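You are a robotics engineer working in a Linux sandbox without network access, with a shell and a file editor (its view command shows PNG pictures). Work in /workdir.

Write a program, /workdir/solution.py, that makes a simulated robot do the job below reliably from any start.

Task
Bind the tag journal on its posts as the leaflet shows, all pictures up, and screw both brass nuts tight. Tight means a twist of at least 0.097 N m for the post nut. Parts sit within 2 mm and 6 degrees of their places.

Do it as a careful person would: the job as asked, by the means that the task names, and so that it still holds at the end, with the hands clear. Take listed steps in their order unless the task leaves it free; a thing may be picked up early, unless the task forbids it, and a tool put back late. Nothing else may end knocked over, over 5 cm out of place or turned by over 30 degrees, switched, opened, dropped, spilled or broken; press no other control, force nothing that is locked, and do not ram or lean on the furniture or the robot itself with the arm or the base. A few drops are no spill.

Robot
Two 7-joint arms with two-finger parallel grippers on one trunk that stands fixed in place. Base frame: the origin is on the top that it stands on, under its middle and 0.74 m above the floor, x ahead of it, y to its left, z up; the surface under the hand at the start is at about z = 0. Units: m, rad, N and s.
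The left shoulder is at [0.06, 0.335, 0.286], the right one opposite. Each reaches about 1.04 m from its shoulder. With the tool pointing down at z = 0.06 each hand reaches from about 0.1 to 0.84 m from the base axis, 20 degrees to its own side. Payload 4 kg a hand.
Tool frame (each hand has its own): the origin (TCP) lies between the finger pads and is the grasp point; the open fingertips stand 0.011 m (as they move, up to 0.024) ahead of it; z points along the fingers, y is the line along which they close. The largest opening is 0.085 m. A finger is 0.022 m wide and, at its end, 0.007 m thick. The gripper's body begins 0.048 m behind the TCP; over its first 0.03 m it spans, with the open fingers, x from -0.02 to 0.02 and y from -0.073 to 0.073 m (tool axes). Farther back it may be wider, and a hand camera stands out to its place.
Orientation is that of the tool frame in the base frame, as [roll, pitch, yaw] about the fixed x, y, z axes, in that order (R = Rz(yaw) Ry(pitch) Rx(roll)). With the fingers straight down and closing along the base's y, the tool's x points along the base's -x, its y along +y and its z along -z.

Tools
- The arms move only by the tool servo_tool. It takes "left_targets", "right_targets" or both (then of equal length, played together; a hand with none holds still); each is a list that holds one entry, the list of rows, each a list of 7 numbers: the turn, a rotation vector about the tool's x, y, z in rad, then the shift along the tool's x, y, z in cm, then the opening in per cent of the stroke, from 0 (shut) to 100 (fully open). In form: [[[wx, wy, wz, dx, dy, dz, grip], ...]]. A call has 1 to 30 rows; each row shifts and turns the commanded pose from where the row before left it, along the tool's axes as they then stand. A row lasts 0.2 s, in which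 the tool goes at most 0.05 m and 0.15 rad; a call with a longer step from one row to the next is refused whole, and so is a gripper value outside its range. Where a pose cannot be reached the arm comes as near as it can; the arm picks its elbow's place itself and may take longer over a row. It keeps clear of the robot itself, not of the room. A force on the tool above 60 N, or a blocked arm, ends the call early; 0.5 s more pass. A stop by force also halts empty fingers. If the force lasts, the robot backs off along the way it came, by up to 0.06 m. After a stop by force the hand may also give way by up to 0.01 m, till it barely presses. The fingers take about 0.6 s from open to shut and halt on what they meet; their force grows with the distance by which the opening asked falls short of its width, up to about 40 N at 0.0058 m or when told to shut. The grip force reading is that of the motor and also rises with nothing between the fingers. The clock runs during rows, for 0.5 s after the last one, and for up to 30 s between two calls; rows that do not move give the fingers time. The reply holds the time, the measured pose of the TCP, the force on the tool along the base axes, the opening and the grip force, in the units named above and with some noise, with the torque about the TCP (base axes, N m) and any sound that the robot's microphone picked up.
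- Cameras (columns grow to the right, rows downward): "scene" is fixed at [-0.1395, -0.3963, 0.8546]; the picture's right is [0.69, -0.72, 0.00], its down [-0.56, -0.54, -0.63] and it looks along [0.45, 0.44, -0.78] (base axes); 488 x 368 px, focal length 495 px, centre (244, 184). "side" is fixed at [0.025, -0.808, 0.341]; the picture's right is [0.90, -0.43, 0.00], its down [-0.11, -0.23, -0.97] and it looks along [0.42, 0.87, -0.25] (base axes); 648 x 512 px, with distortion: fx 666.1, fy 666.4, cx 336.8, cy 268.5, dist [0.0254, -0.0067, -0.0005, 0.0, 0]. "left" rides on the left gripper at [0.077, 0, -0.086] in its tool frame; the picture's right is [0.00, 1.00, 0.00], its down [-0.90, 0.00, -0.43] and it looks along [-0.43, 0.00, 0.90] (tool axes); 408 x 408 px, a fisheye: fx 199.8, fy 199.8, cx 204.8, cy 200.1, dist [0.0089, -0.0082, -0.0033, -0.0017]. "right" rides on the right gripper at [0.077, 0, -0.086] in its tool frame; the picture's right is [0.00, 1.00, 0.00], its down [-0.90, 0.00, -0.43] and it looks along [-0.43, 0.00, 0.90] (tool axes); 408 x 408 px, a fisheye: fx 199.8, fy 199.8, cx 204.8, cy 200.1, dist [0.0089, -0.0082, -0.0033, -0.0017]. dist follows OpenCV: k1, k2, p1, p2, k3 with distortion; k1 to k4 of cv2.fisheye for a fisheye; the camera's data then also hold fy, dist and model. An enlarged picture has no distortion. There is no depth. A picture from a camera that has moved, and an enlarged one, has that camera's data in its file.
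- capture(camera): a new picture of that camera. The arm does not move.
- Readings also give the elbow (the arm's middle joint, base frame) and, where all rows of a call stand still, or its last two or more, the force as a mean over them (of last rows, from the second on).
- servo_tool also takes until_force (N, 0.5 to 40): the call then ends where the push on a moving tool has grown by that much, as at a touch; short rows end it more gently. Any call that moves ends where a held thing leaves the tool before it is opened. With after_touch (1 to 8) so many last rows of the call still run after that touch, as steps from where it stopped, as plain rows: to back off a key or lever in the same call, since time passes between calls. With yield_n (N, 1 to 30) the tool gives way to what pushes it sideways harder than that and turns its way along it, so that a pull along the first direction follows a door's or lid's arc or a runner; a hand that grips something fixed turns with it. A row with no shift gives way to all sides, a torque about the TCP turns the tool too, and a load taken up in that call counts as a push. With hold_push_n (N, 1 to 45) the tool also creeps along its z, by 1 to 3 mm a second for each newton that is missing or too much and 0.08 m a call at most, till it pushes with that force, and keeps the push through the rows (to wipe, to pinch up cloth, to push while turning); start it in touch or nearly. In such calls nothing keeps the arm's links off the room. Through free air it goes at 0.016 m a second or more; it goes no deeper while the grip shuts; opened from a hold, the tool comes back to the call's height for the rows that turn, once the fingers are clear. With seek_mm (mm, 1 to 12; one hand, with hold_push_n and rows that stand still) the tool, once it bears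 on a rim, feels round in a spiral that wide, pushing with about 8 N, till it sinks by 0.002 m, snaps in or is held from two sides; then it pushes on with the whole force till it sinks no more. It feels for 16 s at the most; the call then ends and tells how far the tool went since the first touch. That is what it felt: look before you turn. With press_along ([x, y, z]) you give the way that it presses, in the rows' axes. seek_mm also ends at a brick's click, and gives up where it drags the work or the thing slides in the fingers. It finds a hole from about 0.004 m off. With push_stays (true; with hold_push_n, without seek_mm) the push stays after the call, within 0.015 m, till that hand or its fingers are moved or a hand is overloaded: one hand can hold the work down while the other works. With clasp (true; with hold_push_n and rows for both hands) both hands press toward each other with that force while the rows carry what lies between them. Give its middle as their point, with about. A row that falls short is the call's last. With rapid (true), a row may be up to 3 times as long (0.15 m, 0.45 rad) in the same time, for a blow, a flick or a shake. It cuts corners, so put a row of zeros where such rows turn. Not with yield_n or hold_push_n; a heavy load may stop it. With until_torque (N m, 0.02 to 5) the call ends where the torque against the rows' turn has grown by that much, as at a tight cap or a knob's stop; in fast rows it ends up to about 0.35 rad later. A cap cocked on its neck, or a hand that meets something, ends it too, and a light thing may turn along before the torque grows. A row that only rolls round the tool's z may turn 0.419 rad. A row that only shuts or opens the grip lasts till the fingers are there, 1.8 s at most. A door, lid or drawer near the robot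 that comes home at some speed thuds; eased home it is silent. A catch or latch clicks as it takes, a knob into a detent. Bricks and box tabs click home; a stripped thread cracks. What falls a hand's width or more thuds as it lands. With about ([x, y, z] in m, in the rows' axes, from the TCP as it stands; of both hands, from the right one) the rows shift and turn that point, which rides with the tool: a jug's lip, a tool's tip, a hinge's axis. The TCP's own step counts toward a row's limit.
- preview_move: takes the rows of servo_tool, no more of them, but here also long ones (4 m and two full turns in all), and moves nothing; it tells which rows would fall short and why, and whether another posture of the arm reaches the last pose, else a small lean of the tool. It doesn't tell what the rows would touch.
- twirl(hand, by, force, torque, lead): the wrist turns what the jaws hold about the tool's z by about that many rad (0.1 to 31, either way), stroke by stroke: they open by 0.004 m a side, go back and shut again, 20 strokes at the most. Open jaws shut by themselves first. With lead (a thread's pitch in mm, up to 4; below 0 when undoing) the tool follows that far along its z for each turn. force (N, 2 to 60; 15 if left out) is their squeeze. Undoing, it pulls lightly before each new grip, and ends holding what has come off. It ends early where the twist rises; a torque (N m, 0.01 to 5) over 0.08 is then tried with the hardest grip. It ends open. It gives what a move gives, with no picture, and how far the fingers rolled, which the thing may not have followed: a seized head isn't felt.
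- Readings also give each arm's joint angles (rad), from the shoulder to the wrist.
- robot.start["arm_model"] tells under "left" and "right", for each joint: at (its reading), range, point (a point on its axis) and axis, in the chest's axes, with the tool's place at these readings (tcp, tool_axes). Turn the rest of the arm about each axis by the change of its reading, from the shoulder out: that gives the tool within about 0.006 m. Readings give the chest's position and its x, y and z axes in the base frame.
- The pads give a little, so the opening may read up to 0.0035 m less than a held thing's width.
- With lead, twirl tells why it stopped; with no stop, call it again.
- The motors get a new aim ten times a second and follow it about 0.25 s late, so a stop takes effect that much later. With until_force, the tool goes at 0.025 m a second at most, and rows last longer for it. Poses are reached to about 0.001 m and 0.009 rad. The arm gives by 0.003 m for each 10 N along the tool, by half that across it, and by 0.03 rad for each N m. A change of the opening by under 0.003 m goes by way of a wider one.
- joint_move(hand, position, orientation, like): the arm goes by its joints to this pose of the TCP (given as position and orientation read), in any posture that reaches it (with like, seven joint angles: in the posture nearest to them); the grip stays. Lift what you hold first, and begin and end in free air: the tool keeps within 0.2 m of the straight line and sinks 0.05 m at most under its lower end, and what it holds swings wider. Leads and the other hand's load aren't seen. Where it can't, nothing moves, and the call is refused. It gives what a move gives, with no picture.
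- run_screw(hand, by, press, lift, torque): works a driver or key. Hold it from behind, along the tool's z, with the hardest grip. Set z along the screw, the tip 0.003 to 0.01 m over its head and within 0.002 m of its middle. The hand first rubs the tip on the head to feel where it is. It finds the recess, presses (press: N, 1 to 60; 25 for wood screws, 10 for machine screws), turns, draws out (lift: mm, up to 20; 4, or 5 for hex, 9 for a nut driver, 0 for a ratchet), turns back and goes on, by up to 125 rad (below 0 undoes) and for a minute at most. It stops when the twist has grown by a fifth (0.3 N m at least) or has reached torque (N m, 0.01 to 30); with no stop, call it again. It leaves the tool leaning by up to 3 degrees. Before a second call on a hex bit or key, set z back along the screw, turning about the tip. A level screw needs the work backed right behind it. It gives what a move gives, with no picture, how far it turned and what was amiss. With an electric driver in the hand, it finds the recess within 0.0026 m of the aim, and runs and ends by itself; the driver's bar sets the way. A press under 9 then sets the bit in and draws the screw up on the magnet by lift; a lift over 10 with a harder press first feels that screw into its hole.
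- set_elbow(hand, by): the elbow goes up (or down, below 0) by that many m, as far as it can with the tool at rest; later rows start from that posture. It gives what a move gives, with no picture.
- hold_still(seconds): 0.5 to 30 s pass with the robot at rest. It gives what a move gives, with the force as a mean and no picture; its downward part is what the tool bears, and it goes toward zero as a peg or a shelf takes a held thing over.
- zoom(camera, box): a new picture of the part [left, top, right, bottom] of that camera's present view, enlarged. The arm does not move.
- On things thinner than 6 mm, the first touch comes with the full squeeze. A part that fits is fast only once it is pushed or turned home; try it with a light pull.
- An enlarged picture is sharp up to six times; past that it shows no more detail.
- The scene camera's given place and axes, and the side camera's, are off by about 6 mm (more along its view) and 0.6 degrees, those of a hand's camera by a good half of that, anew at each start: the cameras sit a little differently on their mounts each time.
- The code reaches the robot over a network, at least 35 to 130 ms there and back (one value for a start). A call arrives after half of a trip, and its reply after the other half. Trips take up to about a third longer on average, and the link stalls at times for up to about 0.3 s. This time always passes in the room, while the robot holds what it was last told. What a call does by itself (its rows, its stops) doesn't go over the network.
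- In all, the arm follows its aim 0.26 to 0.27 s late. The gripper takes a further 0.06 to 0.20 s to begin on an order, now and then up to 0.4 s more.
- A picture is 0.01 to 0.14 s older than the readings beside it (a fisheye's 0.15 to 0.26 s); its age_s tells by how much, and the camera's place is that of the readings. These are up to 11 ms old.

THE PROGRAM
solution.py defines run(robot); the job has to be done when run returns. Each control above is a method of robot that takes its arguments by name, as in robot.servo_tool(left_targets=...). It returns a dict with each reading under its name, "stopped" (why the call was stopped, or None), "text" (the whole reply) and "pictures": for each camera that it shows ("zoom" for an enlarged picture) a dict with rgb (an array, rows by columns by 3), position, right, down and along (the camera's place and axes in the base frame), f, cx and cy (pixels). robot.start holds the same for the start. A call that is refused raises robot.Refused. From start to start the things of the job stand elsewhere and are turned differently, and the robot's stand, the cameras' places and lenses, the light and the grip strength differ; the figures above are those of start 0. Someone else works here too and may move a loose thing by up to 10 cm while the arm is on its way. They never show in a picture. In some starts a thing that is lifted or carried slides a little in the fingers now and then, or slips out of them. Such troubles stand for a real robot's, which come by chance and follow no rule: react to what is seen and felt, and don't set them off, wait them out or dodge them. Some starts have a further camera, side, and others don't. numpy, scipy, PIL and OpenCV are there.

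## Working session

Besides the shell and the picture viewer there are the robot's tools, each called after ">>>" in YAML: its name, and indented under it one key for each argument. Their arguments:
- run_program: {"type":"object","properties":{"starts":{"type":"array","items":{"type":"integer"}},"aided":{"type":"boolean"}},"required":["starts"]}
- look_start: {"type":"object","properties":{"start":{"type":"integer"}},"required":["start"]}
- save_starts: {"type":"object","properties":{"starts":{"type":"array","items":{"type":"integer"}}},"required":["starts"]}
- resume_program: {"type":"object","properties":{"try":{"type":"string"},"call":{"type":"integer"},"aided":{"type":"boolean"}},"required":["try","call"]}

Start 0 reads:
time: 0.0
left_position: [0.441, 0.1303, 0.2623]
left_orientation: [-3.141, 0.0, -3.142]
left_force: [0.0, -0.4, -0.2]
left_moment: [0.02, 0.01, -0.02]
left_finger_gap: 0.0853
left_finger_force: 0.0
left_joint angles: [0.049, 0.4, -0.618, 1.588, 0.241, 1.232, 2.431]
left_elbow: [0.2199, 0.3274, 0.6752]
right_position: [0.4876, -0.2401, 0.261]
right_orientation: [-3.142, 0.002, -3.142]
right_force: [0.2, 0.2, -0.4]
right_moment: [-0.05, -0.02, 0.03]
right_finger_gap: 0.0853
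right_finger_force: 0.1
right_joint angles: [-0.436, 0.534, -1.012, 1.564, 0.464, 1.302, 2.503]
right_elbow: [0.2457, -0.4245, 0.6508]
chest position: [-0.0001, 0.0002, 0.2859]
chest axes: [[1.0, 0.0004, 0.0], [-0.0004, 1.0, 0.0], [0.0, 0.0, 1.0]]
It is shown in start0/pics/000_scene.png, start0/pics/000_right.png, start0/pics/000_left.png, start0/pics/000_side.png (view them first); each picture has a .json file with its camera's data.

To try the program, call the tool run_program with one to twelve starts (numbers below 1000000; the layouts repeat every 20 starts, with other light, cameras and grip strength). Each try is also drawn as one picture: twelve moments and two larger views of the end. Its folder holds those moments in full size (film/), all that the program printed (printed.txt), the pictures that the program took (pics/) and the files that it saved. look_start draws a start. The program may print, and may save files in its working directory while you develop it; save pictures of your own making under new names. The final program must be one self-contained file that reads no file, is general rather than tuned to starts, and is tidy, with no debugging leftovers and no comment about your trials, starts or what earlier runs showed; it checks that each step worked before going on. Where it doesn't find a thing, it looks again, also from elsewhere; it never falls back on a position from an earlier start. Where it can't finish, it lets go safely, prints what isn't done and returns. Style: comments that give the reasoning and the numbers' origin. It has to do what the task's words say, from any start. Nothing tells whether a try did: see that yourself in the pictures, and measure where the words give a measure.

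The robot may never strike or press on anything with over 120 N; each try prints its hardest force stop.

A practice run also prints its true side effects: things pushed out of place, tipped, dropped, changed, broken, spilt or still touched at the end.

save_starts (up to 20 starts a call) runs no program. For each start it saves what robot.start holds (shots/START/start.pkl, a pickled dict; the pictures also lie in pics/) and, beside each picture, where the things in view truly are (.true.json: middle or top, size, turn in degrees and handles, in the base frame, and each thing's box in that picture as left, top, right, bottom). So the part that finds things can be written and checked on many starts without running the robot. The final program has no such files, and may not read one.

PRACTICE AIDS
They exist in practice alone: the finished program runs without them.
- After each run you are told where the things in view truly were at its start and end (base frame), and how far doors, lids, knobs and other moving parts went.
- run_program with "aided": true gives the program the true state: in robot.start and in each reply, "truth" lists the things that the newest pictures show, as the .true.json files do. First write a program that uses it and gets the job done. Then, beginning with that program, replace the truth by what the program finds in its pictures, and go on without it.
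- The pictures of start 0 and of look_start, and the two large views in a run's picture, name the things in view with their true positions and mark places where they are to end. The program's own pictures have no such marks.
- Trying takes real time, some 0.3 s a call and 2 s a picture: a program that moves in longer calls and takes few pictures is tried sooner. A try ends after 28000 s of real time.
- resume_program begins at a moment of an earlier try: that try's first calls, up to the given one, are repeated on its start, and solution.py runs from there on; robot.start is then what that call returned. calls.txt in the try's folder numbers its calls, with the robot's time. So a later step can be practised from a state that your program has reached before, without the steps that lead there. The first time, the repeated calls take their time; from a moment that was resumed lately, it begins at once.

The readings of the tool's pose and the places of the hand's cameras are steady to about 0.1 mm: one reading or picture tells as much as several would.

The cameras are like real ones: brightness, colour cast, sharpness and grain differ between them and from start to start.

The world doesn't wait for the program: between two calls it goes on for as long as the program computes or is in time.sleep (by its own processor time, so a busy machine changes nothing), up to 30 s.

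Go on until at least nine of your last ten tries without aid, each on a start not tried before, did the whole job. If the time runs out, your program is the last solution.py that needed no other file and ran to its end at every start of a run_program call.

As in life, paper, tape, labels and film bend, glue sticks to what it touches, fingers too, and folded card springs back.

```bash
cd /workdir; ls -laR . | head -50; for f in start0/pics/*.json; do echo $f; cat $f; echo; done; nproc; free -g; python3 -c "import cv2, scipy, numpy; print(cv2.__version__, scipy.__version__, numpy.__version__)"
```

```text
.:
total 16
drwxr-xr-x  4 agent agent 4096 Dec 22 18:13 .
drwxr-xr-x 22 root  root  4096 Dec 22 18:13 ..
drwxr-xr-x  2 agent agent 4096 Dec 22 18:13 pics
drwxr-xr-x  3 agent agent 4096 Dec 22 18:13 start0

./pics:
total 8
drwxr-xr-x 2 agent agent 4096 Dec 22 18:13 .
drwxr-xr-x 4 agent agent 4096 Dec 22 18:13 ..

./start0:
total 12
drwxr-xr-x 3 agent agent 4096 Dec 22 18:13 .
drwxr-xr-x 4 agent agent 4096 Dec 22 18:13 ..
drwxr-xr-x 2 agent agent 4096 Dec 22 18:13 pics

./start0/pics:
total 1184
drwxr-xr-x 2 agent agent   4096 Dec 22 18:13 .
drwxr-xr-x 3 agent agent   4096 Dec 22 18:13 ..
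-rw-r--r-- 1 agent agent    275 Jan  1  1970 000_left.json
-rw-r--r-- 1 agent agent 236355 Jan  1  1970 000_left.png
-rw-r--r-- 1 agent agent    274 Jan  1  1970 000_right.json
-rw-r--r-- 1 agent agent 222955 Jan  1  1970 000_right.png
-rw-r--r-- 1 agent agent    198 Jan  1  1970 000_scene.json
-rw-r--r-- 1 agent agent 289477 Jan  1  1970 000_scene.png
-rw-r--r-- 1 agent agent    269 Jan  1  1970 000_side.json
-rw-r--r-- 1 agent agent 431155 Jan  1  1970 000_side.png
start0/pics/000_left.json
{"position": [0.3647, 0.1301, 0.3477], "right": [-0.0002, 1.0, -0.0007], "down": [0.9027, 0.0004, 0.4302], "along": [0.4302, -0.0005, -0.9027], "f": 199.8, "cx": 204.8, "cy": 200.1, "fy": 199.8, "dist": [0.0089, -0.0082, -0.0033, -0.0017], "model": "fisheye", "age_s": 0.215}
start0/pics/000_right.json
{"position": [0.4104, -0.24, 0.3476], "right": [0.0008, 1.0, -0.0007], "down": [0.9022, -0.0004, 0.4312], "along": [0.4312, -0.0009, -0.9022], "f": 199.8, "cx": 204.8, "cy": 200.1, "fy": 199.8, "dist": [0.0089, -0.0082, -0.0033, -0.0017], "model": "fisheye", "age_s": 0.218}
start0/pics/000_scene.json
{"position": [-0.1395, -0.3963, 0.8546], "right": [0.6938, -0.7202, 0.0], "down": [-0.5605, -0.54, -0.6278], "along": [0.4522, 0.4356, -0.7783], "f": 494.6, "cx": 244.0, "cy": 184.0, "age_s": 0.055}
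start0/pics/000_side.json
{"position": [0.025, -0.808, 0.341], "right": [0.9019, -0.432, 0.0], "down": [-0.1092, -0.2279, -0.9675], "along": [0.418, 0.8726, -0.2527], "f": 666.1, "cx": 336.8, "cy": 268.5, "fy": 666.4, "dist": [0.0254, -0.0067, -0.0005, 0.0, 0], "model": "radial", "age_s": 0.11}
2
               total        used        free      shared  buff/cache   available
Mem:               3           0           3           0           0           3
Swap:              0           0           0
4.12.0 1.16.1 2.3.5
```

View /workdir/start0/pics/000_scene.png

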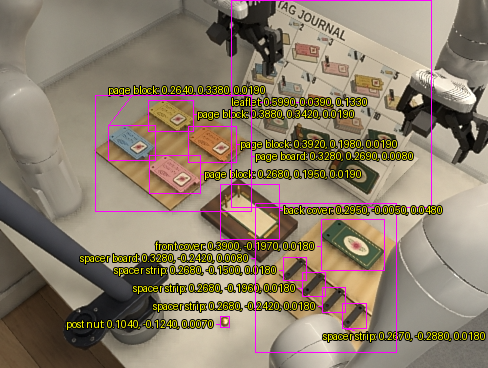

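View /workdir/start0/pics/000_right.png

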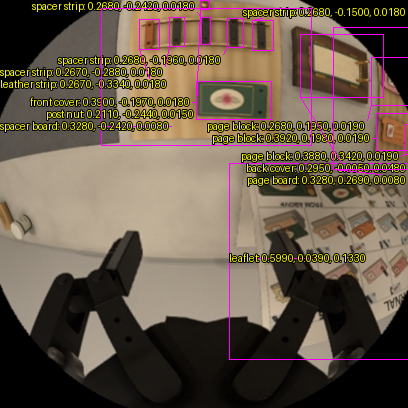

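View /workdir/start0/pics/000_left.png

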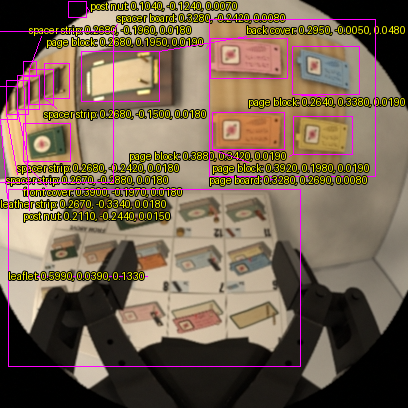

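View /workdir/start0/pics/000_side.png

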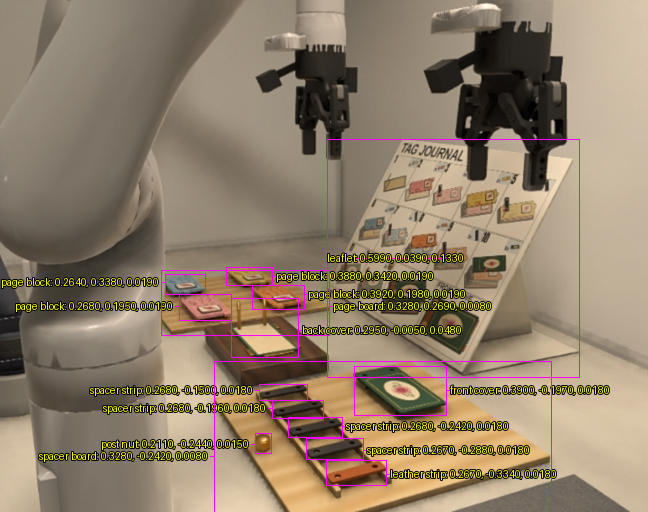

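>>> save_starts:
  starts: [0,1,2,3,4,5,6,7,8,9,10,11,12,13,14,15,16,17,18,19]

```text
shots/0: start.pkl, pics/000_scene.true.json, pics/000_right.true.json, pics/000_left.true.json, pics/000_side.true.json
shots/1: start.pkl, pics/000_scene.true.json, pics/000_right.true.json, pics/000_left.true.json, pics/000_side.true.json
shots/2: start.pkl, pics/000_scene.true.json, pics/000_right.true.json, pics/000_left.true.json, pics/000_side.true.json
shots/3: start.pkl, pics/000_scene.true.json, pics/000_right.true.json, pics/000_left.true.json, pics/000_side.true.json
shots/4: start.pkl, pics/000_scene.true.json, pics/000_right.true.json, pics/000_left.true.json, pics/000_side.true.json
shots/5: start.pkl, pics/000_scene.true.json, pics/000_right.true.json, pics/000_left.true.json, pics/000_side.true.json
shots/6: start.pkl, pics/000_scene.true.json, pics/000_right.true.json, pics/000_left.true.json, pics/000_side.true.json
shots/7: start.pkl, pics/000_scene.true.json, pics/000_right.true.json, pics/000_left.true.json, pics/000_side.true.json
shots/8: start.pkl, pics/000_scene.true.json, pics/000_right.true.json, pics/000_left.true.json, pics/000_side.true.json
shots/9: start.pkl, pics/000_scene.true.json, pics/000_right.true.json, pics/000_left.true.json, pics/000_side.true.json
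shots/10: start.pkl, pics/000_scene.true.json, pics/000_right.true.json, pics/000_left.true.json, pics/000_side.true.json
shots/11: start.pkl, pics/000_scene.true.json, pics/000_right.true.json, pics/000_left.true.json, pics/000_side.true.json
shots/12: start.pkl, pics/000_scene.true.json, pics/000_right.true.json, pics/000_left.true.json, pics/000_side.true.json
shots/13: start.pkl, pics/000_scene.true.json, pics/000_right.true.json, pics/000_left.true.json, pics/000_side.true.json
shots/14: start.pkl, pics/000_scene.true.json, pics/000_right.true.json, pics/000_left.true.json, pics/000_side.true.json
shots/15: start.pkl, pics/000_scene.true.json, pics/000_right.true.json, pics/000_left.true.json, pics/000_side.true.json
shots/16: start.pkl, pics/000_scene.true.json, pics/000_right.true.json, pics/000_left.true.json, pics/000_side.true.json
shots/17: start.pkl, pics/000_scene.true.json, pics/000_right.true.json, pics/000_left.true.json, pics/000_side.true.json
shots/18: start.pkl, pics/000_scene.true.json, pics/000_right.true.json, pics/000_left.true.json, pics/000_side.true.json
shots/19: start.pkl, pics/000_scene.true.json, pics/000_right.true.json, pics/000_left.true.json, pics/000_side.true.json
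```

```bash
cd /workdir; ls shots/0 shots/0/pics; cat shots/0/pics/000_scene.true.json; echo; python3 -c "
import pickle
s=pickle.load(open('shots/0/start.pkl','rb'))
for k,v in s.items():
    if k=='pictures':
        for c,p in v.items(): print(c,{kk:(vv.shape if hasattr(vv,'shape') else vv) for kk,vv in p.items()})
    else: print(k,repr(v))
"
```

```text
shots/0:
pics
start.pkl

shots/0/pics:
000_left.json
000_left.png
000_left.true.json
000_right.json
000_right.png
000_right.true.json
000_scene.json
000_scene.png
000_scene.true.json
000_side.json
000_side.png
000_side.true.json
{"time_s": 0.0, "things": [{"name": "page block", "centre": [0.268, 0.195, 0.019], "size": [0.113, 0.054, 0.007], "yaw": -89.0, "tilt": 0, "foot_top_z": [0.016, 0.023], "box": [149, 155, 200, 193]}, {"name": "spacer strip", "centre": [0.268, -0.15, 0.018], "size": [0.014, 0.054, 0.003], "yaw": -90.0, "tilt": 0, "foot_top_z": [0.016, 0.019], "box": [283, 257, 306, 280]}, {"name": "page block", "centre": [0.388, 0.342, 0.019], "size": [0.113, 0.054, 0.007], "yaw": -89.0, "tilt": 0, "foot_top_z": [0.016, 0.023], "box": [148, 100, 193, 131]}, {"name": "spacer strip", "centre": [0.268, -0.196, 0.018], "size": [0.014, 0.054, 0.003], "yaw": -90.0, "tilt": 0, "foot_top_z": [0.016, 0.019], "box": [302, 272, 325, 296]}, {"name": "page block", "centre": [0.264, 0.338, 0.019], "size": [0.113, 0.054, 0.007], "yaw": -89.0, "tilt": 0, "foot_top_z": [0.016, 0.023], "box": [108, 125, 155, 160]}, {"name": "spacer strip", "centre": [0.268, -0.242, 0.018], "size": [0.014, 0.054, 0.003], "yaw": -90.0, "tilt": 0, "foot_top_z": [0.016, 0.019], "box": [322, 287, 345, 312]}, {"name": "page block", "centre": [0.392, 0.198, 0.019], "size": [0.113, 0.054, 0.007], "yaw": -89.0, "tilt": 0, "foot_top_z": [0.016, 0.023],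 "box": [188, 126, 236, 162]}, {"name": "spacer strip", "centre": [0.267, -0.288, 0.018], "size": [0.014, 0.054, 0.003], "yaw": -90.0, "tilt": 0, "foot_top_z": [0.016, 0.019], "box": [342, 303, 366, 328]}, {"name": "front cover", "centre": [0.39, -0.197, 0.018], "size": [0.114, 0.058, 0.003], "yaw": -90.0, "tilt": 0, "foot_top_z": [0.016, 0.019], "box": [321, 219, 384, 270]}, {"name": "leather strip", "centre": [0.267, -0.334, 0.018], "size": [0.014, 0.054, 0.003], "yaw": -90.0, "tilt": 0, "foot_top_z": [0.016, 0.019]}, {"name": "post nut", "centre": [0.104, -0.124, 0.007], "size": [0.015, 0.015, 0.014], "yaw": -103.0, "tilt": 0, "foot_top_z": [0.0, 0.014], "box": [220, 316, 229, 327]}, {"name": "post nut", "centre": [0.211, -0.244, 0.015], "size": [0.015, 0.015, 0.014], "yaw": 148.0, "tilt": 0, "foot_top_z": [0.008, 0.022]}, {"name": "leaflet", "centre": [0.599, 0.039, 0.133], "size": [0.42, 0.193, 0.265], "yaw": -91.0, "tilt": 0, "foot_top_z": [0.0, 0.265], "box": [231, 0, 431, 207]}, {"name": "spacer board", "centre": [0.328, -0.242, 0.008], "size": [0.26, 0.26, 0.016], "yaw": -90.0, "tilt": 0, "foot_top_z": [0.0, 0.016], "box": [255, 203, 396, 352]}, {"name": "back cover", "centre": [0.295, -0.005, 0.048], "size": [0.114, 0.058, 0.043], "yaw": -90.0, "tilt": 0, "foot_top_z": [0.026, 0.069], "box": [220, 184, 279, 239]}, {"name": "page board", "centre": [0.328, 0.269, 0.008], "size": [0.26, 0.26, 0.016], "yaw": -89.0, "tilt": 0, "foot_top_z": [0.0, 0.016], "box": [95, 95, 251, 211]}]}
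stopped None
text 'time: 0.0\nleft_position: [0.441, 0.1303, 0.2623]\nleft_orientation: [-3.141, 0.0, -3.142]\nleft_force: [0.0, -0.4, -0.2]\nleft_moment: [0.02, 0.01, -0.02]\nleft_finger_gap: 0.0853\nleft_finger_force: 0.0\nleft_joint angles: [0.049, 0.4, -0.618, 1.588, 0.241, 1.232, 2.431]\nleft_elbow: [0.2199, 0.3274, 0.6752]\nright_position: [0.4876, -0.2401, 0.261]\nright_orientation: [-3.142, 0.002, -3.142]\nright_force: [0.2, 0.2, -0.4]\nright_moment: [-0.05, -0.02, 0.03]\nright_finger_gap: 0.0853\nright_finger_force: 0.1\nright_joint angles: [-0.436, 0.534, -1.012, 1.564, 0.464, 1.302, 2.503]\nright_elbow: [0.2457, -0.4245, 0.6508]\nchest position: [-0.0001, 0.0002, 0.2859]\nchest axes: [[1.0, 0.0004, 0.0], [-0.0004, 1.0, 0.0], [0.0, 0.0, 1.0]]'
time 0.0
left_position [0.441, 0.1303, 0.2623]
left_orientation [-3.141, 0.0, -3.142]
left_force [0.0, -0.4, -0.2]
left_moment [0.02, 0.01, -0.02]
left_finger_gap 0.0853
left_finger_force 0.0
left_joint angles [0.049, 0.4, -0.618, 1.588, 0.241, 1.232, 2.431]
left_elbow [0.2199, 0.3274, 0.6752]
right_position [0.4876, -0.2401, 0.261]
right_orientation [-3.142, 0.002, -3.142]
right_force [0.2, 0.2, -0.4]
right_moment [-0.05, -0.02, 0.03]
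right_finger_gap 0.0853
right_finger_force 0.1
right_joint angles [-0.436, 0.534, -1.012, 1.564, 0.464, 1.302, 2.503]
right_elbow [0.2457, -0.4245, 0.6508]
chest position [-0.0001, 0.0002, 0.2859]
chest axes [[1.0, 0.0004, 0.0], [-0.0004, 1.0, 0.0], [0.0, 0.0, 1.0]]
scene {'position': (3,), 'right': (3,), 'down': (3,), 'along': (3,), 'f': 494.6, 'cx': 244.0, 'cy': 184.0, 'age_s': 0.055, 'rgb': (368, 488, 3)}
right {'position': (3,), 'right': (3,), 'down': (3,), 'along': (3,), 'f': 199.8, 'cx': 204.8, 'cy': 200.1, 'fy': 199.8, 'dist': (4,), 'model': 'fisheye', 'age_s': 0.218, 'rgb': (408, 408, 3)}
left {'position': (3,), 'right': (3,), 'down': (3,), 'along': (3,), 'f': 199.8, 'cx': 204.8, 'cy': 200.1, 'fy': 199.8, 'dist': (4,), 'model': 'fisheye', 'age_s': 0.215, 'rgb': (408, 408, 3)}
side {'position': (3,), 'right': (3,), 'down': (3,), 'along': (3,), 'f': 666.1, 'cx': 336.8, 'cy': 268.5, 'fy': 666.4, 'dist': (5,), 'model': 'radial', 'age_s': 0.11, 'rgb': (512, 648, 3)}
arm_model {'left': {'at': [0.04904, 0.39916, -0.6182, 1.58842, 0.24138, 1.23133, 2.43037], 'range': [[-3.05433, 3.05433], [-2.19911, 2.19911], [-3.05433, 3.05433], [0.03491, 2.53073], [-3.05433, 3.05433], [-2.04204, 2.04204], [-3.05433, 3.05433]], 'point': [[0.06, 0.33, -0.1283], [0.0603, 0.3354, 0.0], [0.1422, 0.3377, 0.1939], [0.2202, 0.3287, 0.3892], [0.3655, 0.1954, 0.3212], [0.4411, 0.1301, 0.286], [0.441, 0.13, 0.1185]], 'axis': [[0.0, 0.0, -1.0], [0.049, 0.9988, 0.0], [0.3881, -0.0191, 0.9214], [0.5733, 0.7878, -0.2252], [0.7146, -0.6153, -0.3328], [0.6525, 0.7578, 0.0001], [0.0002, 0.0, -1.0]], 'slides': [False, False, False, False, False, False, False], 'tcp': [0.441, 0.13, -0.0235], 'tool_axes': [[-1.0, -0.0003, -0.0002], [-0.0003, 1.0, 0.0], [0.0002, 0.0, -1.0]]}, 'right': {'at': [-0.43598, 0.53407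, -1.01159, 1.56364, 0.46478, 1.30254, 2.5035], 'range': [[-3.05433, 3.05433], [-2.19911, 2.19911], [-3.05433, 3.05433], [0.03491, 2.53073], [-3.05433, 3.05433], [-2.04204, 2.04204], [-3.05433, 3.05433]], 'point': [[0.06, -0.33, -0.1283], [0.0577, -0.3349, 0.0], [0.1521, -0.3859, 0.1811], [0.2464, -0.4261, 0.3649], [0.4052, -0.3014, 0.3127], [0.4872, -0.2405, 0.2847], [0.4873, -0.2404, 0.1173]], 'axis': [[0.0, 0.0, 1.0], [0.4224, 0.9064, 0.0], [-0.4614, 0.215, -0.8607], [-0.4373, 0.7891, 0.4315], [-0.7752, -0.5739, 0.264], [-0.5952, 0.8036, -0.0008], [-0.0013, 0.0001, 1.0]], 'slides': [False, False, False, False, False, False, False], 'tcp': [0.4875, -0.2404, -0.0248], 'tool_axes': [[-1.0, 0.0006, -0.0013], [0.0006, 1.0, -0.0001], [0.0013, -0.0001, -1.0]]}}
```

```bash
cd /workdir; mkdir -p dev; cat > dev/load.py <<'E'
import pickle, json, glob, numpy as np, cv2
def start(i): return pickle.load(open(f'/workdir/shots/{i}/start.pkl','rb'))
def truth(i):
    out={}
    for f in glob.glob(f'/workdir/shots/{i}/pics/*.true.json'):
        for t in json.load(open(f))['things']:
            out[(t['name'],tuple(t['centre']))]=t
    return list(out.values())
E
cd dev; python3 -c "
from load import *
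for i in range(20):
    s=start(i)
    print(i, list(s['pictures']), s['left_position'], s['right_position'], s['chest position'], s['pictures']['scene']['position'], s['pictures']['scene']['f'], s['pictures']['left']['f'],s['pictures']['left']['rgb'].shape)
    if i<6:
      for t in sorted(truth(i),key=lambda t:t['name']): print('    ',t['name'],t['centre'],t['size'],t['yaw'])
ims=[cv2.resize(start(i)['pictures']['scene']['rgb'],(488,368))[:,:,::-1] for i in range(20)]
cv2.imwrite('m1.png',np.vstack([np.hstack(ims[r*4:r*4+4]) for r in range(0,3)]))
cv2.imwrite('m2.png',np.vstack([np.hstack(ims[r*4:r*4+4]) for r in range(3,5)]))
"
```

```text
0 ['scene', 'right', 'left', 'side'] [0.441, 0.1303, 0.2623] [0.4876, -0.2401, 0.261] [-0.0001, 0.0002, 0.2859] [-0.1395 -0.3963  0.8546] 494.6 199.8 (408, 408, 3)
     back cover [0.295, -0.005, 0.048] [0.114, 0.058, 0.043] -90.0
     front cover [0.39, -0.197, 0.018] [0.114, 0.058, 0.003] -90.0
     leaflet [0.599, 0.039, 0.133] [0.42, 0.193, 0.265] -91.0
     leather strip [0.267, -0.334, 0.018] [0.014, 0.054, 0.003] -90.0
     page block [0.268, 0.195, 0.019] [0.113, 0.054, 0.007] -89.0
     page block [0.388, 0.342, 0.019] [0.113, 0.054, 0.007] -89.0
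     page block [0.264, 0.338, 0.019] [0.113, 0.054, 0.007] -89.0
     page block [0.392, 0.198, 0.019] [0.113, 0.054, 0.007] -89.0
     page board [0.328, 0.269, 0.008] [0.26, 0.26, 0.016] -89.0
     post nut [0.104, -0.124, 0.007] [0.015, 0.015, 0.014] -103.0
     post nut [0.211, -0.244, 0.015] [0.015, 0.015, 0.014] 148.0
     spacer board [0.328, -0.242, 0.008] [0.26, 0.26, 0.016] -90.0
     spacer strip [0.268, -0.15, 0.018] [0.014, 0.054, 0.003] -90.0
     spacer strip [0.268, -0.196, 0.018] [0.014, 0.054, 0.003] -90.0
     spacer strip [0.268, -0.242, 0.018] [0.014, 0.054, 0.003] -90.0
     spacer strip [0.267, -0.288, 0.018] [0.014, 0.054, 0.003] -90.0
1 ['scene', 'right', 'left', 'side'] [0.4784, 0.3687, 0.3333] [0.3665, -0.0854, 0.3271] [-0.0001, 0.0002, 0.2857] [-0.3318  0.6484  0.665 ] 429.1 199.8 (408, 408, 3)
     back cover [0.245, 0.095, 0.048] [0.114, 0.058, 0.043] -90.0
     binding jig [0.245, 0.095, 0.014] [0.17, 0.116, 0.029] -90.0
     front cover [0.342, -0.115, 0.018] [0.114, 0.058, 0.003] -90.0
     leaflet [0.535, 0.108, 0.133] [0.42, 0.193, 0.265] -89.0
     leather strip [0.22, -0.252, 0.018] [0.014, 0.054, 0.003] -90.0
     page block [0.22, 0.302, 0.019] [0.113, 0.054, 0.007] -89.0
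     page block [0.342, 0.448, 0.019] [0.113, 0.054, 0.007] -89.0
     page block [0.218, 0.446, 0.019] [0.113, 0.054, 0.007] -89.0
     page block [0.344, 0.304, 0.019] [0.113, 0.054, 0.007] -89.0
     post nut [0.139, -0.038, 0.007] [0.015, 0.015, 0.014] 65.0
     post nut [0.391, -0.269, 0.015] [0.015, 0.015, 0.014] -173.0
     spacer board [0.28, -0.16, 0.008] [0.26, 0.26, 0.016] -90.0
     spacer strip [0.22, -0.068, 0.018] [0.014, 0.054, 0.003] -90.0
     spacer strip [0.22, -0.114, 0.018] [0.014, 0.054, 0.003] -90.0
     spacer strip [0.22, -0.16, 0.018] [0.014, 0.054, 0.003] -90.0
     spacer strip [0.22, -0.206, 0.018] [0.014, 0.054, 0.003] -90.0
2 ['scene', 'right', 'left', 'side'] [0.4174, 0.1931, 0.3527] [0.4995, -0.2141, 0.2735] [-0.0, 0.0001, 0.286] [ 0.3353 -0.7473  0.6662] 464.6 199.8 (408, 408, 3)
     back cover [0.245, 0.045, 0.048] [0.114, 0.058, 0.043] -90.0
     front cover [0.344, -0.144, 0.018] [0.114, 0.058, 0.003] -88.0
     leaflet [0.559, 0.024, 0.133] [0.42, 0.193, 0.265] -90.0
     leather strip [0.227, -0.285, 0.018] [0.014, 0.054, 0.003] -88.0
     page block [0.214, 0.242, 0.019] [0.113, 0.054, 0.007] -92.0
     page block [0.342, 0.382, 0.019] [0.113, 0.054, 0.007] -92.0
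     page block [0.218, 0.386, 0.019] [0.113, 0.054, 0.007] -92.0
     page block [0.338, 0.238, 0.019] [0.113, 0.054, 0.007] -92.0
     page board [0.278, 0.313, 0.008] [0.26, 0.26, 0.016] -92.0
     post nut [0.553, -0.282, 0.007] [0.015, 0.015, 0.014] -144.0
     post nut [0.332, -0.237, 0.015] [0.015, 0.015, 0.014] 56.0
     spacer board [0.284, -0.191, 0.008] [0.26, 0.26, 0.016] -88.0
     spacer strip [0.221, -0.101, 0.018] [0.014, 0.054, 0.003] -88.0
     spacer strip [0.222, -0.147, 0.018] [0.014, 0.054, 0.003] -88.0
     spacer strip [0.224, -0.193, 0.018] [0.014, 0.054, 0.003] -88.0
     spacer strip [0.225, -0.239, 0.018] [0.014, 0.054, 0.003] -88.0
3 ['scene', 'right', 'left', 'side'] [0.3859, 0.5316, 0.3519] [0.3754, 0.0227, 0.3471] [-0.0002, -0.0002, 0.2858] [-0.2381 -0.3584  0.7858] 419.4 199.8 (408, 408, 3)
     back cover [0.245, 0.195, 0.048] [0.114, 0.058, 0.043] -90.0
     front cover [0.338, -0.009, 0.018] [0.114, 0.058, 0.003] -93.0
     leaflet [0.553, 0.305, 0.133] [0.42, 0.193, 0.265] -91.0
     leather strip [0.21, -0.14, 0.018] [0.014, 0.054, 0.003] -93.0
     page block [0.221, 0.406, 0.019] [0.113, 0.054, 0.007] -88.0
     page block [0.339, 0.555, 0.019] [0.113, 0.054, 0.007] -88.0
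     page block [0.215, 0.55, 0.019] [0.113, 0.054, 0.007] -88.0
     page block [0.345, 0.411, 0.019] [0.113, 0.054, 0.007] -88.0
     page board [0.28, 0.481, 0.008] [0.26, 0.26, 0.016] -88.0
     post nut [0.412, 0.251, 0.007] [0.015, 0.015, 0.014] -124.0
     post nut [0.327, -0.227, 0.01] [0.015, 0.015, 0.014] -11.0
     spacer board [0.274, -0.051, 0.008] [0.26, 0.26, 0.016] -93.0
     spacer strip [0.218, 0.044, 0.018] [0.014, 0.054, 0.003] -93.0
     spacer strip [0.216, -0.002, 0.018] [0.014, 0.054, 0.003] -93.0
     spacer strip [0.214, -0.048, 0.018] [0.014, 0.054, 0.003] -93.0
     spacer strip [0.212, -0.094, 0.018] [0.014, 0.054, 0.003] -93.0
4 ['scene', 'right', 'left', 'side'] [0.4438, 0.1206, 0.275] [0.4788, -0.3467, 0.2679] [0.0002, 0.0, 0.2859] [ 0.3521 -0.6725  0.7696] 431.0 199.8 (408, 408, 3)
     back cover [0.295, -0.005, 0.048] [0.114, 0.058, 0.043] -90.0
     front cover [0.39, -0.223, 0.018] [0.114, 0.058, 0.003] -90.0
     leaflet [0.601, 0.077, 0.133] [0.42, 0.193, 0.265] -87.0
     leather strip [0.268, -0.36, 0.018] [0.014, 0.054, 0.003] -90.0
     page block [0.26, 0.157, 0.019] [0.113, 0.054, 0.007] -88.0
     page block [0.38, 0.306, 0.019] [0.113, 0.054, 0.007] -88.0
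     page block [0.256, 0.301, 0.019] [0.113, 0.054, 0.007] -88.0
     page block [0.384, 0.162, 0.019] [0.113, 0.054, 0.007] -88.0
     page board [0.32, 0.232, 0.008] [0.26, 0.26, 0.016] -88.0
     post nut [0.199, -0.359, 0.015] [0.015, 0.015, 0.014] -2.0
     post nut [0.38, -0.114, 0.007] [0.015, 0.015, 0.014] -72.0
     spacer board [0.328, -0.268, 0.008] [0.26, 0.26, 0.016] -90.0
     spacer strip [0.268, -0.176, 0.018] [0.014, 0.054, 0.003] -90.0
     spacer strip [0.268, -0.222, 0.018] [0.014, 0.054, 0.003] -90.0
     spacer strip [0.268, -0.268, 0.018] [0.014, 0.054, 0.003] -90.0
     spacer strip [0.268, -0.314, 0.018] [0.014, 0.054, 0.003] -90.0
5 ['scene', 'right', 'left', 'side'] [0.3952, 0.2352, 0.3538] [0.4424, -0.126, 0.2878] [0.0, -0.0001, 0.2858] [ 0.6201 -0.33    0.8576] 414.8 199.8 (408, 408, 3)
     back cover [0.295, 0.095, 0.048] [0.114, 0.058, 0.043] -90.0
     front cover [0.392, -0.115, 0.018] [0.114, 0.058, 0.003] -90.0
     leaflet [0.596, 0.163, 0.133] [0.42, 0.193, 0.265] -90.0
     leather strip [0.27, -0.252, 0.018] [0.014, 0.054, 0.003] -90.0
     page block [0.262, 0.275, 0.019] [0.113, 0.054, 0.007] -91.0
     page block [0.389, 0.417, 0.019] [0.113, 0.054, 0.007] -91.0
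     page block [0.265, 0.419, 0.019] [0.113, 0.054, 0.007] -91.0
     page block [0.386, 0.273, 0.019] [0.113, 0.054, 0.007] -91.0
     page board [0.326, 0.346, 0.008] [0.26, 0.26, 0.016] -91.0
     post nut [0.192, -0.258, 0.007] [0.015, 0.015, 0.014] -97.0
     post nut [0.359, -0.247, 0.015] [0.015, 0.015, 0.014] 157.0
     spacer board [0.33, -0.16, 0.008] [0.26, 0.26, 0.016] -90.0
     spacer strip [0.27, -0.068, 0.018] [0.014, 0.054, 0.003] -90.0
     spacer strip [0.27, -0.114, 0.018] [0.014, 0.054, 0.003] -90.0
     spacer strip [0.27, -0.16, 0.018] [0.014, 0.054, 0.003] -90.0
     spacer strip [0.27, -0.206, 0.018] [0.014, 0.054, 0.003] -90.0
6 ['scene', 'right', 'left', 'side'] [0.4633, 0.2838, 0.2652] [0.4402, -0.1325, 0.3044] [-0.0, -0.0001, 0.2857] [ 0.3375 -0.4956  0.8409] 482.7 199.8 (408, 408, 3)
7 ['scene', 'right', 'left', 'side'] [0.4902, 0.3423, 0.3412] [0.4528, -0.0804, 0.3393] [-0.0001, 0.0002, 0.2856] [-0.1156 -0.36    0.846 ] 343.4 199.8 (408, 408, 3)
8 ['scene', 'right', 'left', 'side'] [0.3669, 0.0836, 0.3618] [0.4838, -0.2478, 0.2612] [0.0, 0.0, 0.2858] [ 0.244  -0.8344  0.6694] 428.6 199.8 (408, 408, 3)
9 ['scene', 'right', 'left', 'side'] [0.4334, 0.1537, 0.3468] [0.4677, -0.2771, 0.2661] [-0.0001, 0.0, 0.286] [ 0.2873 -0.7472  0.6532] 455.9 199.8 (408, 408, 3)
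10 ['scene', 'right', 'left', 'side'] [0.5051, 0.2818, 0.2907] [0.4213, -0.1843, 0.3433] [0.0001, -0.0001, 0.2858] [ 0.289  -0.7049  0.6408] 425.9 199.8 (408, 408, 3)
11 ['scene', 'right', 'left', 'side'] [0.4671, 0.5535, 0.3254] [0.3756, -0.0209, 0.2629] [-0.0001, 0.0, 0.2859] [-0.2135  0.6869  0.8413] 472.7 199.8 (408, 408, 3)
12 ['scene', 'right', 'left', 'side'] [0.4147, 0.1983, 0.3385] [0.4246, -0.1768, 0.3601] [0.0002, -0.0, 0.2857] [-0.163  -0.3299  0.854 ] 388.6 199.8 (408, 408, 3)
13 ['scene', 'right', 'left', 'side'] [0.3905, 0.243, 0.2932] [0.4473, -0.1057, 0.2707] [-0.0001, 0.0001, 0.2857] [ 0.3692 -0.6379  0.683 ] 434.8 199.8 (408, 408, 3)
14 ['scene', 'right', 'left', 'side'] [0.3938, 0.4866, 0.3401] [0.3762, -0.0084, 0.2988] [0.0, -0.0002, 0.2857] [-0.1654 -0.3397  0.7436] 370.2 199.8 (408, 408, 3)
15 ['scene', 'right', 'left', 'side'] [0.446, 0.311, 0.3694] [0.3731, -0.0471, 0.3376] [0.0002, -0.0002, 0.2857] [ 0.5546 -0.6781  0.6232] 448.8 199.8 (408, 408, 3)
16 ['scene', 'right', 'left', 'side'] [0.4078, 0.4587, 0.3165] [0.3759, -0.016, 0.3066] [-0.0001, 0.0, 0.2859] [-0.2086 -0.4164  0.6626] 480.8 199.8 (408, 408, 3)
17 ['scene', 'right', 'left', 'side'] [0.4527, 0.0818, 0.3268] [0.4519, -0.3018, 0.3242] [-0.0002, 0.0, 0.2859] [ 0.3099 -0.645   0.788 ] 505.5 199.8 (408, 408, 3)
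18 ['scene', 'right', 'left', 'side'] [0.3918, 0.2403, 0.3208] [0.4459, -0.1118, 0.2963] [0.0, 0.0001, 0.2859] [-0.2758  0.5984  0.7052] 486.2 199.8 (408, 408, 3)
19 ['scene', 'right', 'left', 'side'] [0.4212, 0.5459, 0.3514] [0.3737, 0.0432, 0.3167] [-0.0, -0.0001, 0.2858] [-0.1177 -0.4664  0.8204] 400.8 199.8 (408, 408, 3)
```

View /workdir/dev/m1.png

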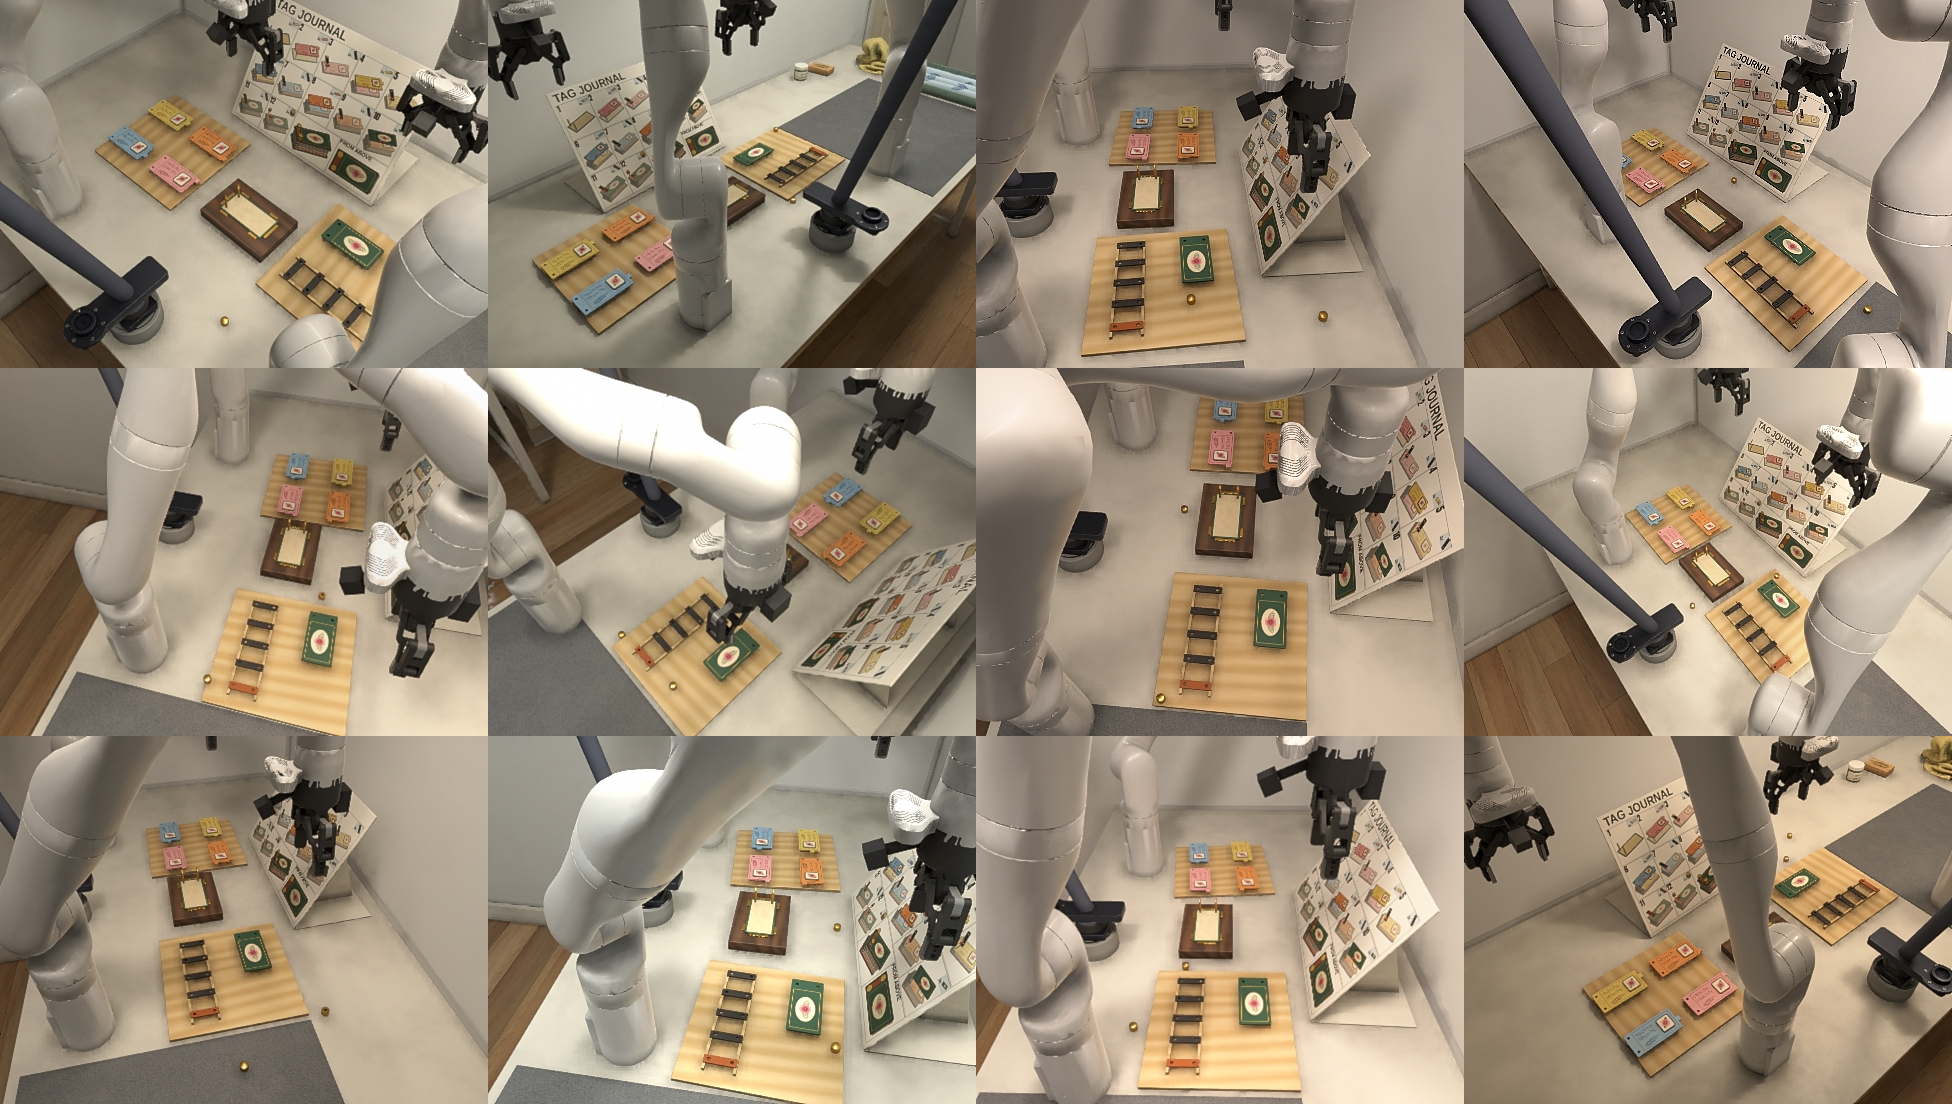

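```bash
cd /workdir/dev; python3 -c "
from load import *
for i in range(20):
    T=truth(i)
    print(i, ' | '.join(f\"{t['name'][:11]} {t['centre']} {t['yaw']:.0f}\"+(f\" tilt{t['tilt']}\" if t['tilt'] else '') for t in sorted(T,key=lambda t:t['name']) if t['name'] not in('page block','spacer strip','front cover','leather strip')))
print({t['name'] for i in range(20) for t in truth(i)})
"
```

```text
0 back cover [0.295, -0.005, 0.048] -90 | leaflet [0.599, 0.039, 0.133] -91 | page board [0.328, 0.269, 0.008] -89 | post nut [0.104, -0.124, 0.007] -103 | post nut [0.211, -0.244, 0.015] 148 | spacer boar [0.328, -0.242, 0.008] -90
1 back cover [0.245, 0.095, 0.048] -90 | binding jig [0.245, 0.095, 0.014] -90 | leaflet [0.535, 0.108, 0.133] -89 | post nut [0.139, -0.038, 0.007] 65 | post nut [0.391, -0.269, 0.015] -173 | spacer boar [0.28, -0.16, 0.008] -90
2 back cover [0.245, 0.045, 0.048] -90 | leaflet [0.559, 0.024, 0.133] -90 | page board [0.278, 0.313, 0.008] -92 | post nut [0.553, -0.282, 0.007] -144 | post nut [0.332, -0.237, 0.015] 56 | spacer boar [0.284, -0.191, 0.008] -88
3 back cover [0.245, 0.195, 0.048] -90 | leaflet [0.553, 0.305, 0.133] -91 | page board [0.28, 0.481, 0.008] -88 | post nut [0.412, 0.251, 0.007] -124 | post nut [0.327, -0.227, 0.01] -11 | spacer boar [0.274, -0.051, 0.008] -93
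4 back cover [0.295, -0.005, 0.048] -90 | leaflet [0.601, 0.077, 0.133] -87 | page board [0.32, 0.232, 0.008] -88 | post nut [0.199, -0.359, 0.015] -2 | post nut [0.38, -0.114, 0.007] -72 tilt180 | spacer boar [0.328, -0.268, 0.008] -90
5 back cover [0.295, 0.095, 0.048] -90 | leaflet [0.596, 0.163, 0.133] -90 | page board [0.326, 0.346, 0.008] -91 | post nut [0.192, -0.258, 0.007] -97 | post nut [0.359, -0.247, 0.015] 157 | spacer boar [0.33, -0.16, 0.008] -90
6 back cover [0.295, 0.095, 0.048] -90 | leaflet [0.601, 0.113, 0.133] -91 | page board [0.327, 0.364, 0.008] -89 | post nut [0.202, 0.12, 0.007] 62 | post nut [0.213, -0.284, 0.015] -179 | spacer boar [0.33, -0.166, 0.008] -91
7 back cover [0.245, 0.095, 0.048] -90 | leaflet [0.554, 0.126, 0.133] -91 | page board [0.284, 0.333, 0.008] -90 | post nut [0.136, 0.036, 0.007] 117 | post nut [0.389, -0.035, 0.015] 90 | spacer boar [0.276, -0.137, 0.008] -91
8 back cover [0.295, -0.005, 0.048] -90 | binding jig [0.295, -0.005, 0.014] -90 | leaflet [0.594, 0.054, 0.133] -89 | post nut [0.49, -0.392, 0.007] 138 tilt180 | post nut [0.318, -0.469, 0.01] -34 | spacer boar [0.33, -0.26, 0.008] -90
9 back cover [0.245, -0.005, 0.048] -90 | leaflet [0.537, -0.077, 0.133] -90 | page board [0.279, 0.265, 0.008] -86 | post nut [0.406, 0.011, 0.007] 58 | post nut [0.396, -0.297, 0.015] 50 | spacer boar [0.281, -0.263, 0.008] -93
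10 back cover [0.245, 0.045, 0.048] -90 | leaflet [0.548, 0.003, 0.133] -92 | page board [0.273, 0.325, 0.008] -85 | post nut [0.123, -0.222, 0.007] 148 | post nut [0.204, -0.065, 0.007] -18 | spacer boar [0.28, -0.21, 0.008] -90
11 back cover [0.245, 0.145, 0.048] -90 | binding jig [0.245, 0.145, 0.014] -90 | leaflet [0.547, 0.132, 0.133] -85 | post nut [0.437, -0.122, 0.007] -101 | post nut [0.507, -0.208, 0.007] -18 | spacer boar [0.28, -0.11, 0.008] -90
12 back cover [0.295, 0.045, 0.048] -90 | leaflet [0.596, 0.01, 0.133] -92 | page board [0.331, 0.298, 0.008] -91 | post nut [0.452, -0.004, 0.007] 170 | post nut [0.458, -0.102, 0.015] 162 | spacer boar [0.33, -0.21, 0.008] -90
13 back cover [0.295, 0.095, 0.048] -90 | leaflet [0.595, 0.078, 0.133] -85 | page board [0.332, 0.334, 0.008] -91 | post nut [0.388, 0.03, 0.007] 77 | post nut [0.205, -0.248, 0.015] -110 | spacer boar [0.33, -0.16, 0.008] -90
14 back cover [0.295, 0.195, 0.048] -90 | leaflet [0.592, 0.174, 0.133] -93 | page board [0.334, 0.433, 0.008] -92 | post nut [0.215, -0.131, 0.015] 84 | post nut [0.17, -0.184, 0.007] -22 tilt180 | spacer boar [0.33, -0.06, 0.008] -90
15 back cover [0.295, 0.095, 0.048] -90 | binding jig [0.295, 0.095, 0.014] -90 | leaflet [0.592, 0.02, 0.133] -92 | post nut [0.157, -0.345, 0.01] 176 | post nut [0.449, -0.041, 0.015] -85 | spacer boar [0.33, -0.16, 0.008] -90
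16 back cover [0.295, 0.145, 0.048] -90 | binding jig [0.295, 0.145, 0.014] -90 | page board [0.327, 0.416, 0.008] -93 | post nut [0.198, 0.172, 0.007] 172 | post nut [0.329, -0.057, 0.015] 55 | spacer boar [0.33, -0.101, 0.008] -89
17 back cover [0.295, -0.005, 0.048] -90 | binding jig [0.295, -0.005, 0.014] -90 | leaflet [0.613, 0.017, 0.133] -90 | post nut [0.499, -0.27, 0.007] 109 | post nut [0.453, 0.032, 0.007] -119 | spacer boar [0.33, -0.26, 0.008] -90
18 back cover [0.295, 0.095, 0.048] -90 | leaflet [0.605, -0.012, 0.133] -87 | page board [0.33, 0.35, 0.008] -90 | post nut [0.305, -0.015, 0.007] -59 | post nut [0.143, -0.062, 0.007] -48 | spacer boar [0.33, -0.16, 0.008] -90
19 back cover [0.245, 0.195, 0.048] -90 | binding jig [0.245, 0.195, 0.014] -90 | leaflet [0.553, 0.276, 0.133] -88 | post nut [0.272, -0.08, 0.015] 159 | post nut [0.207, -0.28, 0.01] 3 | spacer boar [0.28, -0.06, 0.008] -90
{'spacer board', 'spacer strip', 'front cover', 'post nut', 'binding jig', 'leaflet', 'leather strip', 'page board', 'back cover', 'page block'}
```

>>> look_start:
  start: 10

```text
time: 0.0
left_position: [0.5051, 0.2818, 0.2907]
left_orientation: [3.141, 0.0, -3.141]
left_force: [-0.3, -0.5, -0.1]
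left_moment: [0.01, -0.03, -0.01]
left_finger_gap: 0.0851
left_finger_force: 0.1
left_joint angles: [-0.609, 0.679, -1.319, 1.456, 0.654, 1.504, 2.449]
left_elbow: [0.267, 0.486, 0.6148]
right_position: [0.4213, -0.1843, 0.3433]
right_orientation: [3.139, 0.002, -3.141]
right_force: [0.7, 0.8, -1.0]
right_moment: [-0.02, 0.0, -0.03]
right_finger_gap: 0.0853
right_finger_force: 0.0
right_joint angles: [-0.372, 0.339, -1.045, 1.508, 0.293, 1.463, 2.459]
right_elbow: [0.1811, -0.3889, 0.6863]
chest position: [0.0001, -0.0001, 0.2858]
chest axes: [[1.0, 0.0, 0.0], [0.0, 1.0, 0.0], [0.0, 0.0, 1.0]]
pictures: runs/002_start10/pics/000_scene.png, runs/002_start10/pics/000_right.png, runs/002_start10/pics/000_left.png, runs/002_start10/pics/000_side.png
```

```bash
cd /workdir; cat > dev/base.py <<'E'
import numpy as np, cv2, pickle
from scipy.spatial.transform import Rotation as Rot

def down(yaw=0.0, lean=0.0):
    R = np.diag([-1.0, 1.0, -1.0])
    return Rot.from_euler('z', yaw).as_matrix() @ R @ Rot.from_euler('y', lean).as_matrix()

class Bot:
    def __init__(s, robot):
        s.r = robot; s.last = dict(robot.start); s.grip = {'left': 100., 'right': 100.}; s.n = 0
    def take(s, rep):
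        s.last.update({k: v for k, v in rep.items()})
        return rep
    def pose(s, h):
        return np.array(s.last[h + '_position']), Rot.from_euler('xyz', s.last[h + '_orientation']).as_matrix()
    def rows(s, h, p, R, grip, step=0.045, turn=0.14):
        p0, R0 = s.pose(h)
        w = Rot.from_matrix(R0.T @ R).as_rotvec()
        n = int(max(1, np.ceil(np.linalg.norm(p - p0) / step), np.ceil(np.linalg.norm(w) / turn)))
        out = []
        for i in range(n):
            Ri = R0 @ Rot.from_rotvec(w * i / n).as_matrix()
            out.append([*(w / n), *(Ri.T @ (p - p0) / n * 100), grip])
        return [[float(x) for x in r] for r in out]
    def move(s, h, p, R=None, grip=None, step=0.045, **kw):
        if R is None: R = s.pose(h)[1]
        if grip is not None: s.grip[h] = grip
        rows = s.rows(h, np.array(p, float), R, s.grip[h], step)
        for i in range(0, len(rows), 30):
            rep = s.take(s.r.servo_tool(**{h + '_targets': [rows[i:i + 30]]}, **kw))
            if rep['stopped']: print('STOP', rep['stopped']); break
        return rep
    def keep(s, name, rep):
        pickle.dump(rep, open(f'{name}.pkl', 'wb'))
        return rep
    def zoom(s, cam, box, name):
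        return s.keep(name, s.take(s.r.zoom(camera=cam, box=box)))
    def cap(s, cam, name):
        return s.keep(name, s.take(s.r.capture(camera=cam)))
E
cat dev/base.py > solution.py; cat >> solution.py <<'E'

def run(robot):
    b = Bot(robot)
    rep = b.move('right', [0.33, -0.40, 0.30], down())
    print(rep['text']); print(rep['pictures'].keys(), rep.keys())
    b.move('left', [0.30, 0.30, 0.30], down())
    rep = b.zoom('side', [330, 130, 590, 380], 'z0')
    print(rep['text']); print({k: {a: v for a, v in p.items() if a != 'rgb'} for k, p in rep['pictures'].items()})
    # leaflet
    b.move('right', [0.33, -0.10, 0.30], down())
    b.move('right', [0.36, 0.0, 0.25], down(0, -0.5))
    b.cap('right', 'c1')
    rep = b.zoom('right', [60, 0, 350, 290], 'z1')
    print(rep['text']); print({k: {a: v for a, v in p.items() if a != 'rgb'} for k, p in rep['pictures'].items()})
    b.move('right', [0.33, 0.0, 0.15], down(0))
    b.cap('right', 'c2')
    b.zoom('right', [130, 60, 280, 210], 'z2')
    b.move('right', [0.29, -0.24, 0.10], down(0))
    b.cap('right', 'c3')
    b.zoom('right', [130, 60, 280, 210], 'z3')
    b.move('left', [0.29, 0.2, 0.10], down(0))
    b.cap('left', 'c4')
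    b.zoom('left', [130, 60, 280, 210], 'z4')
E
```

```text
(no output)
```

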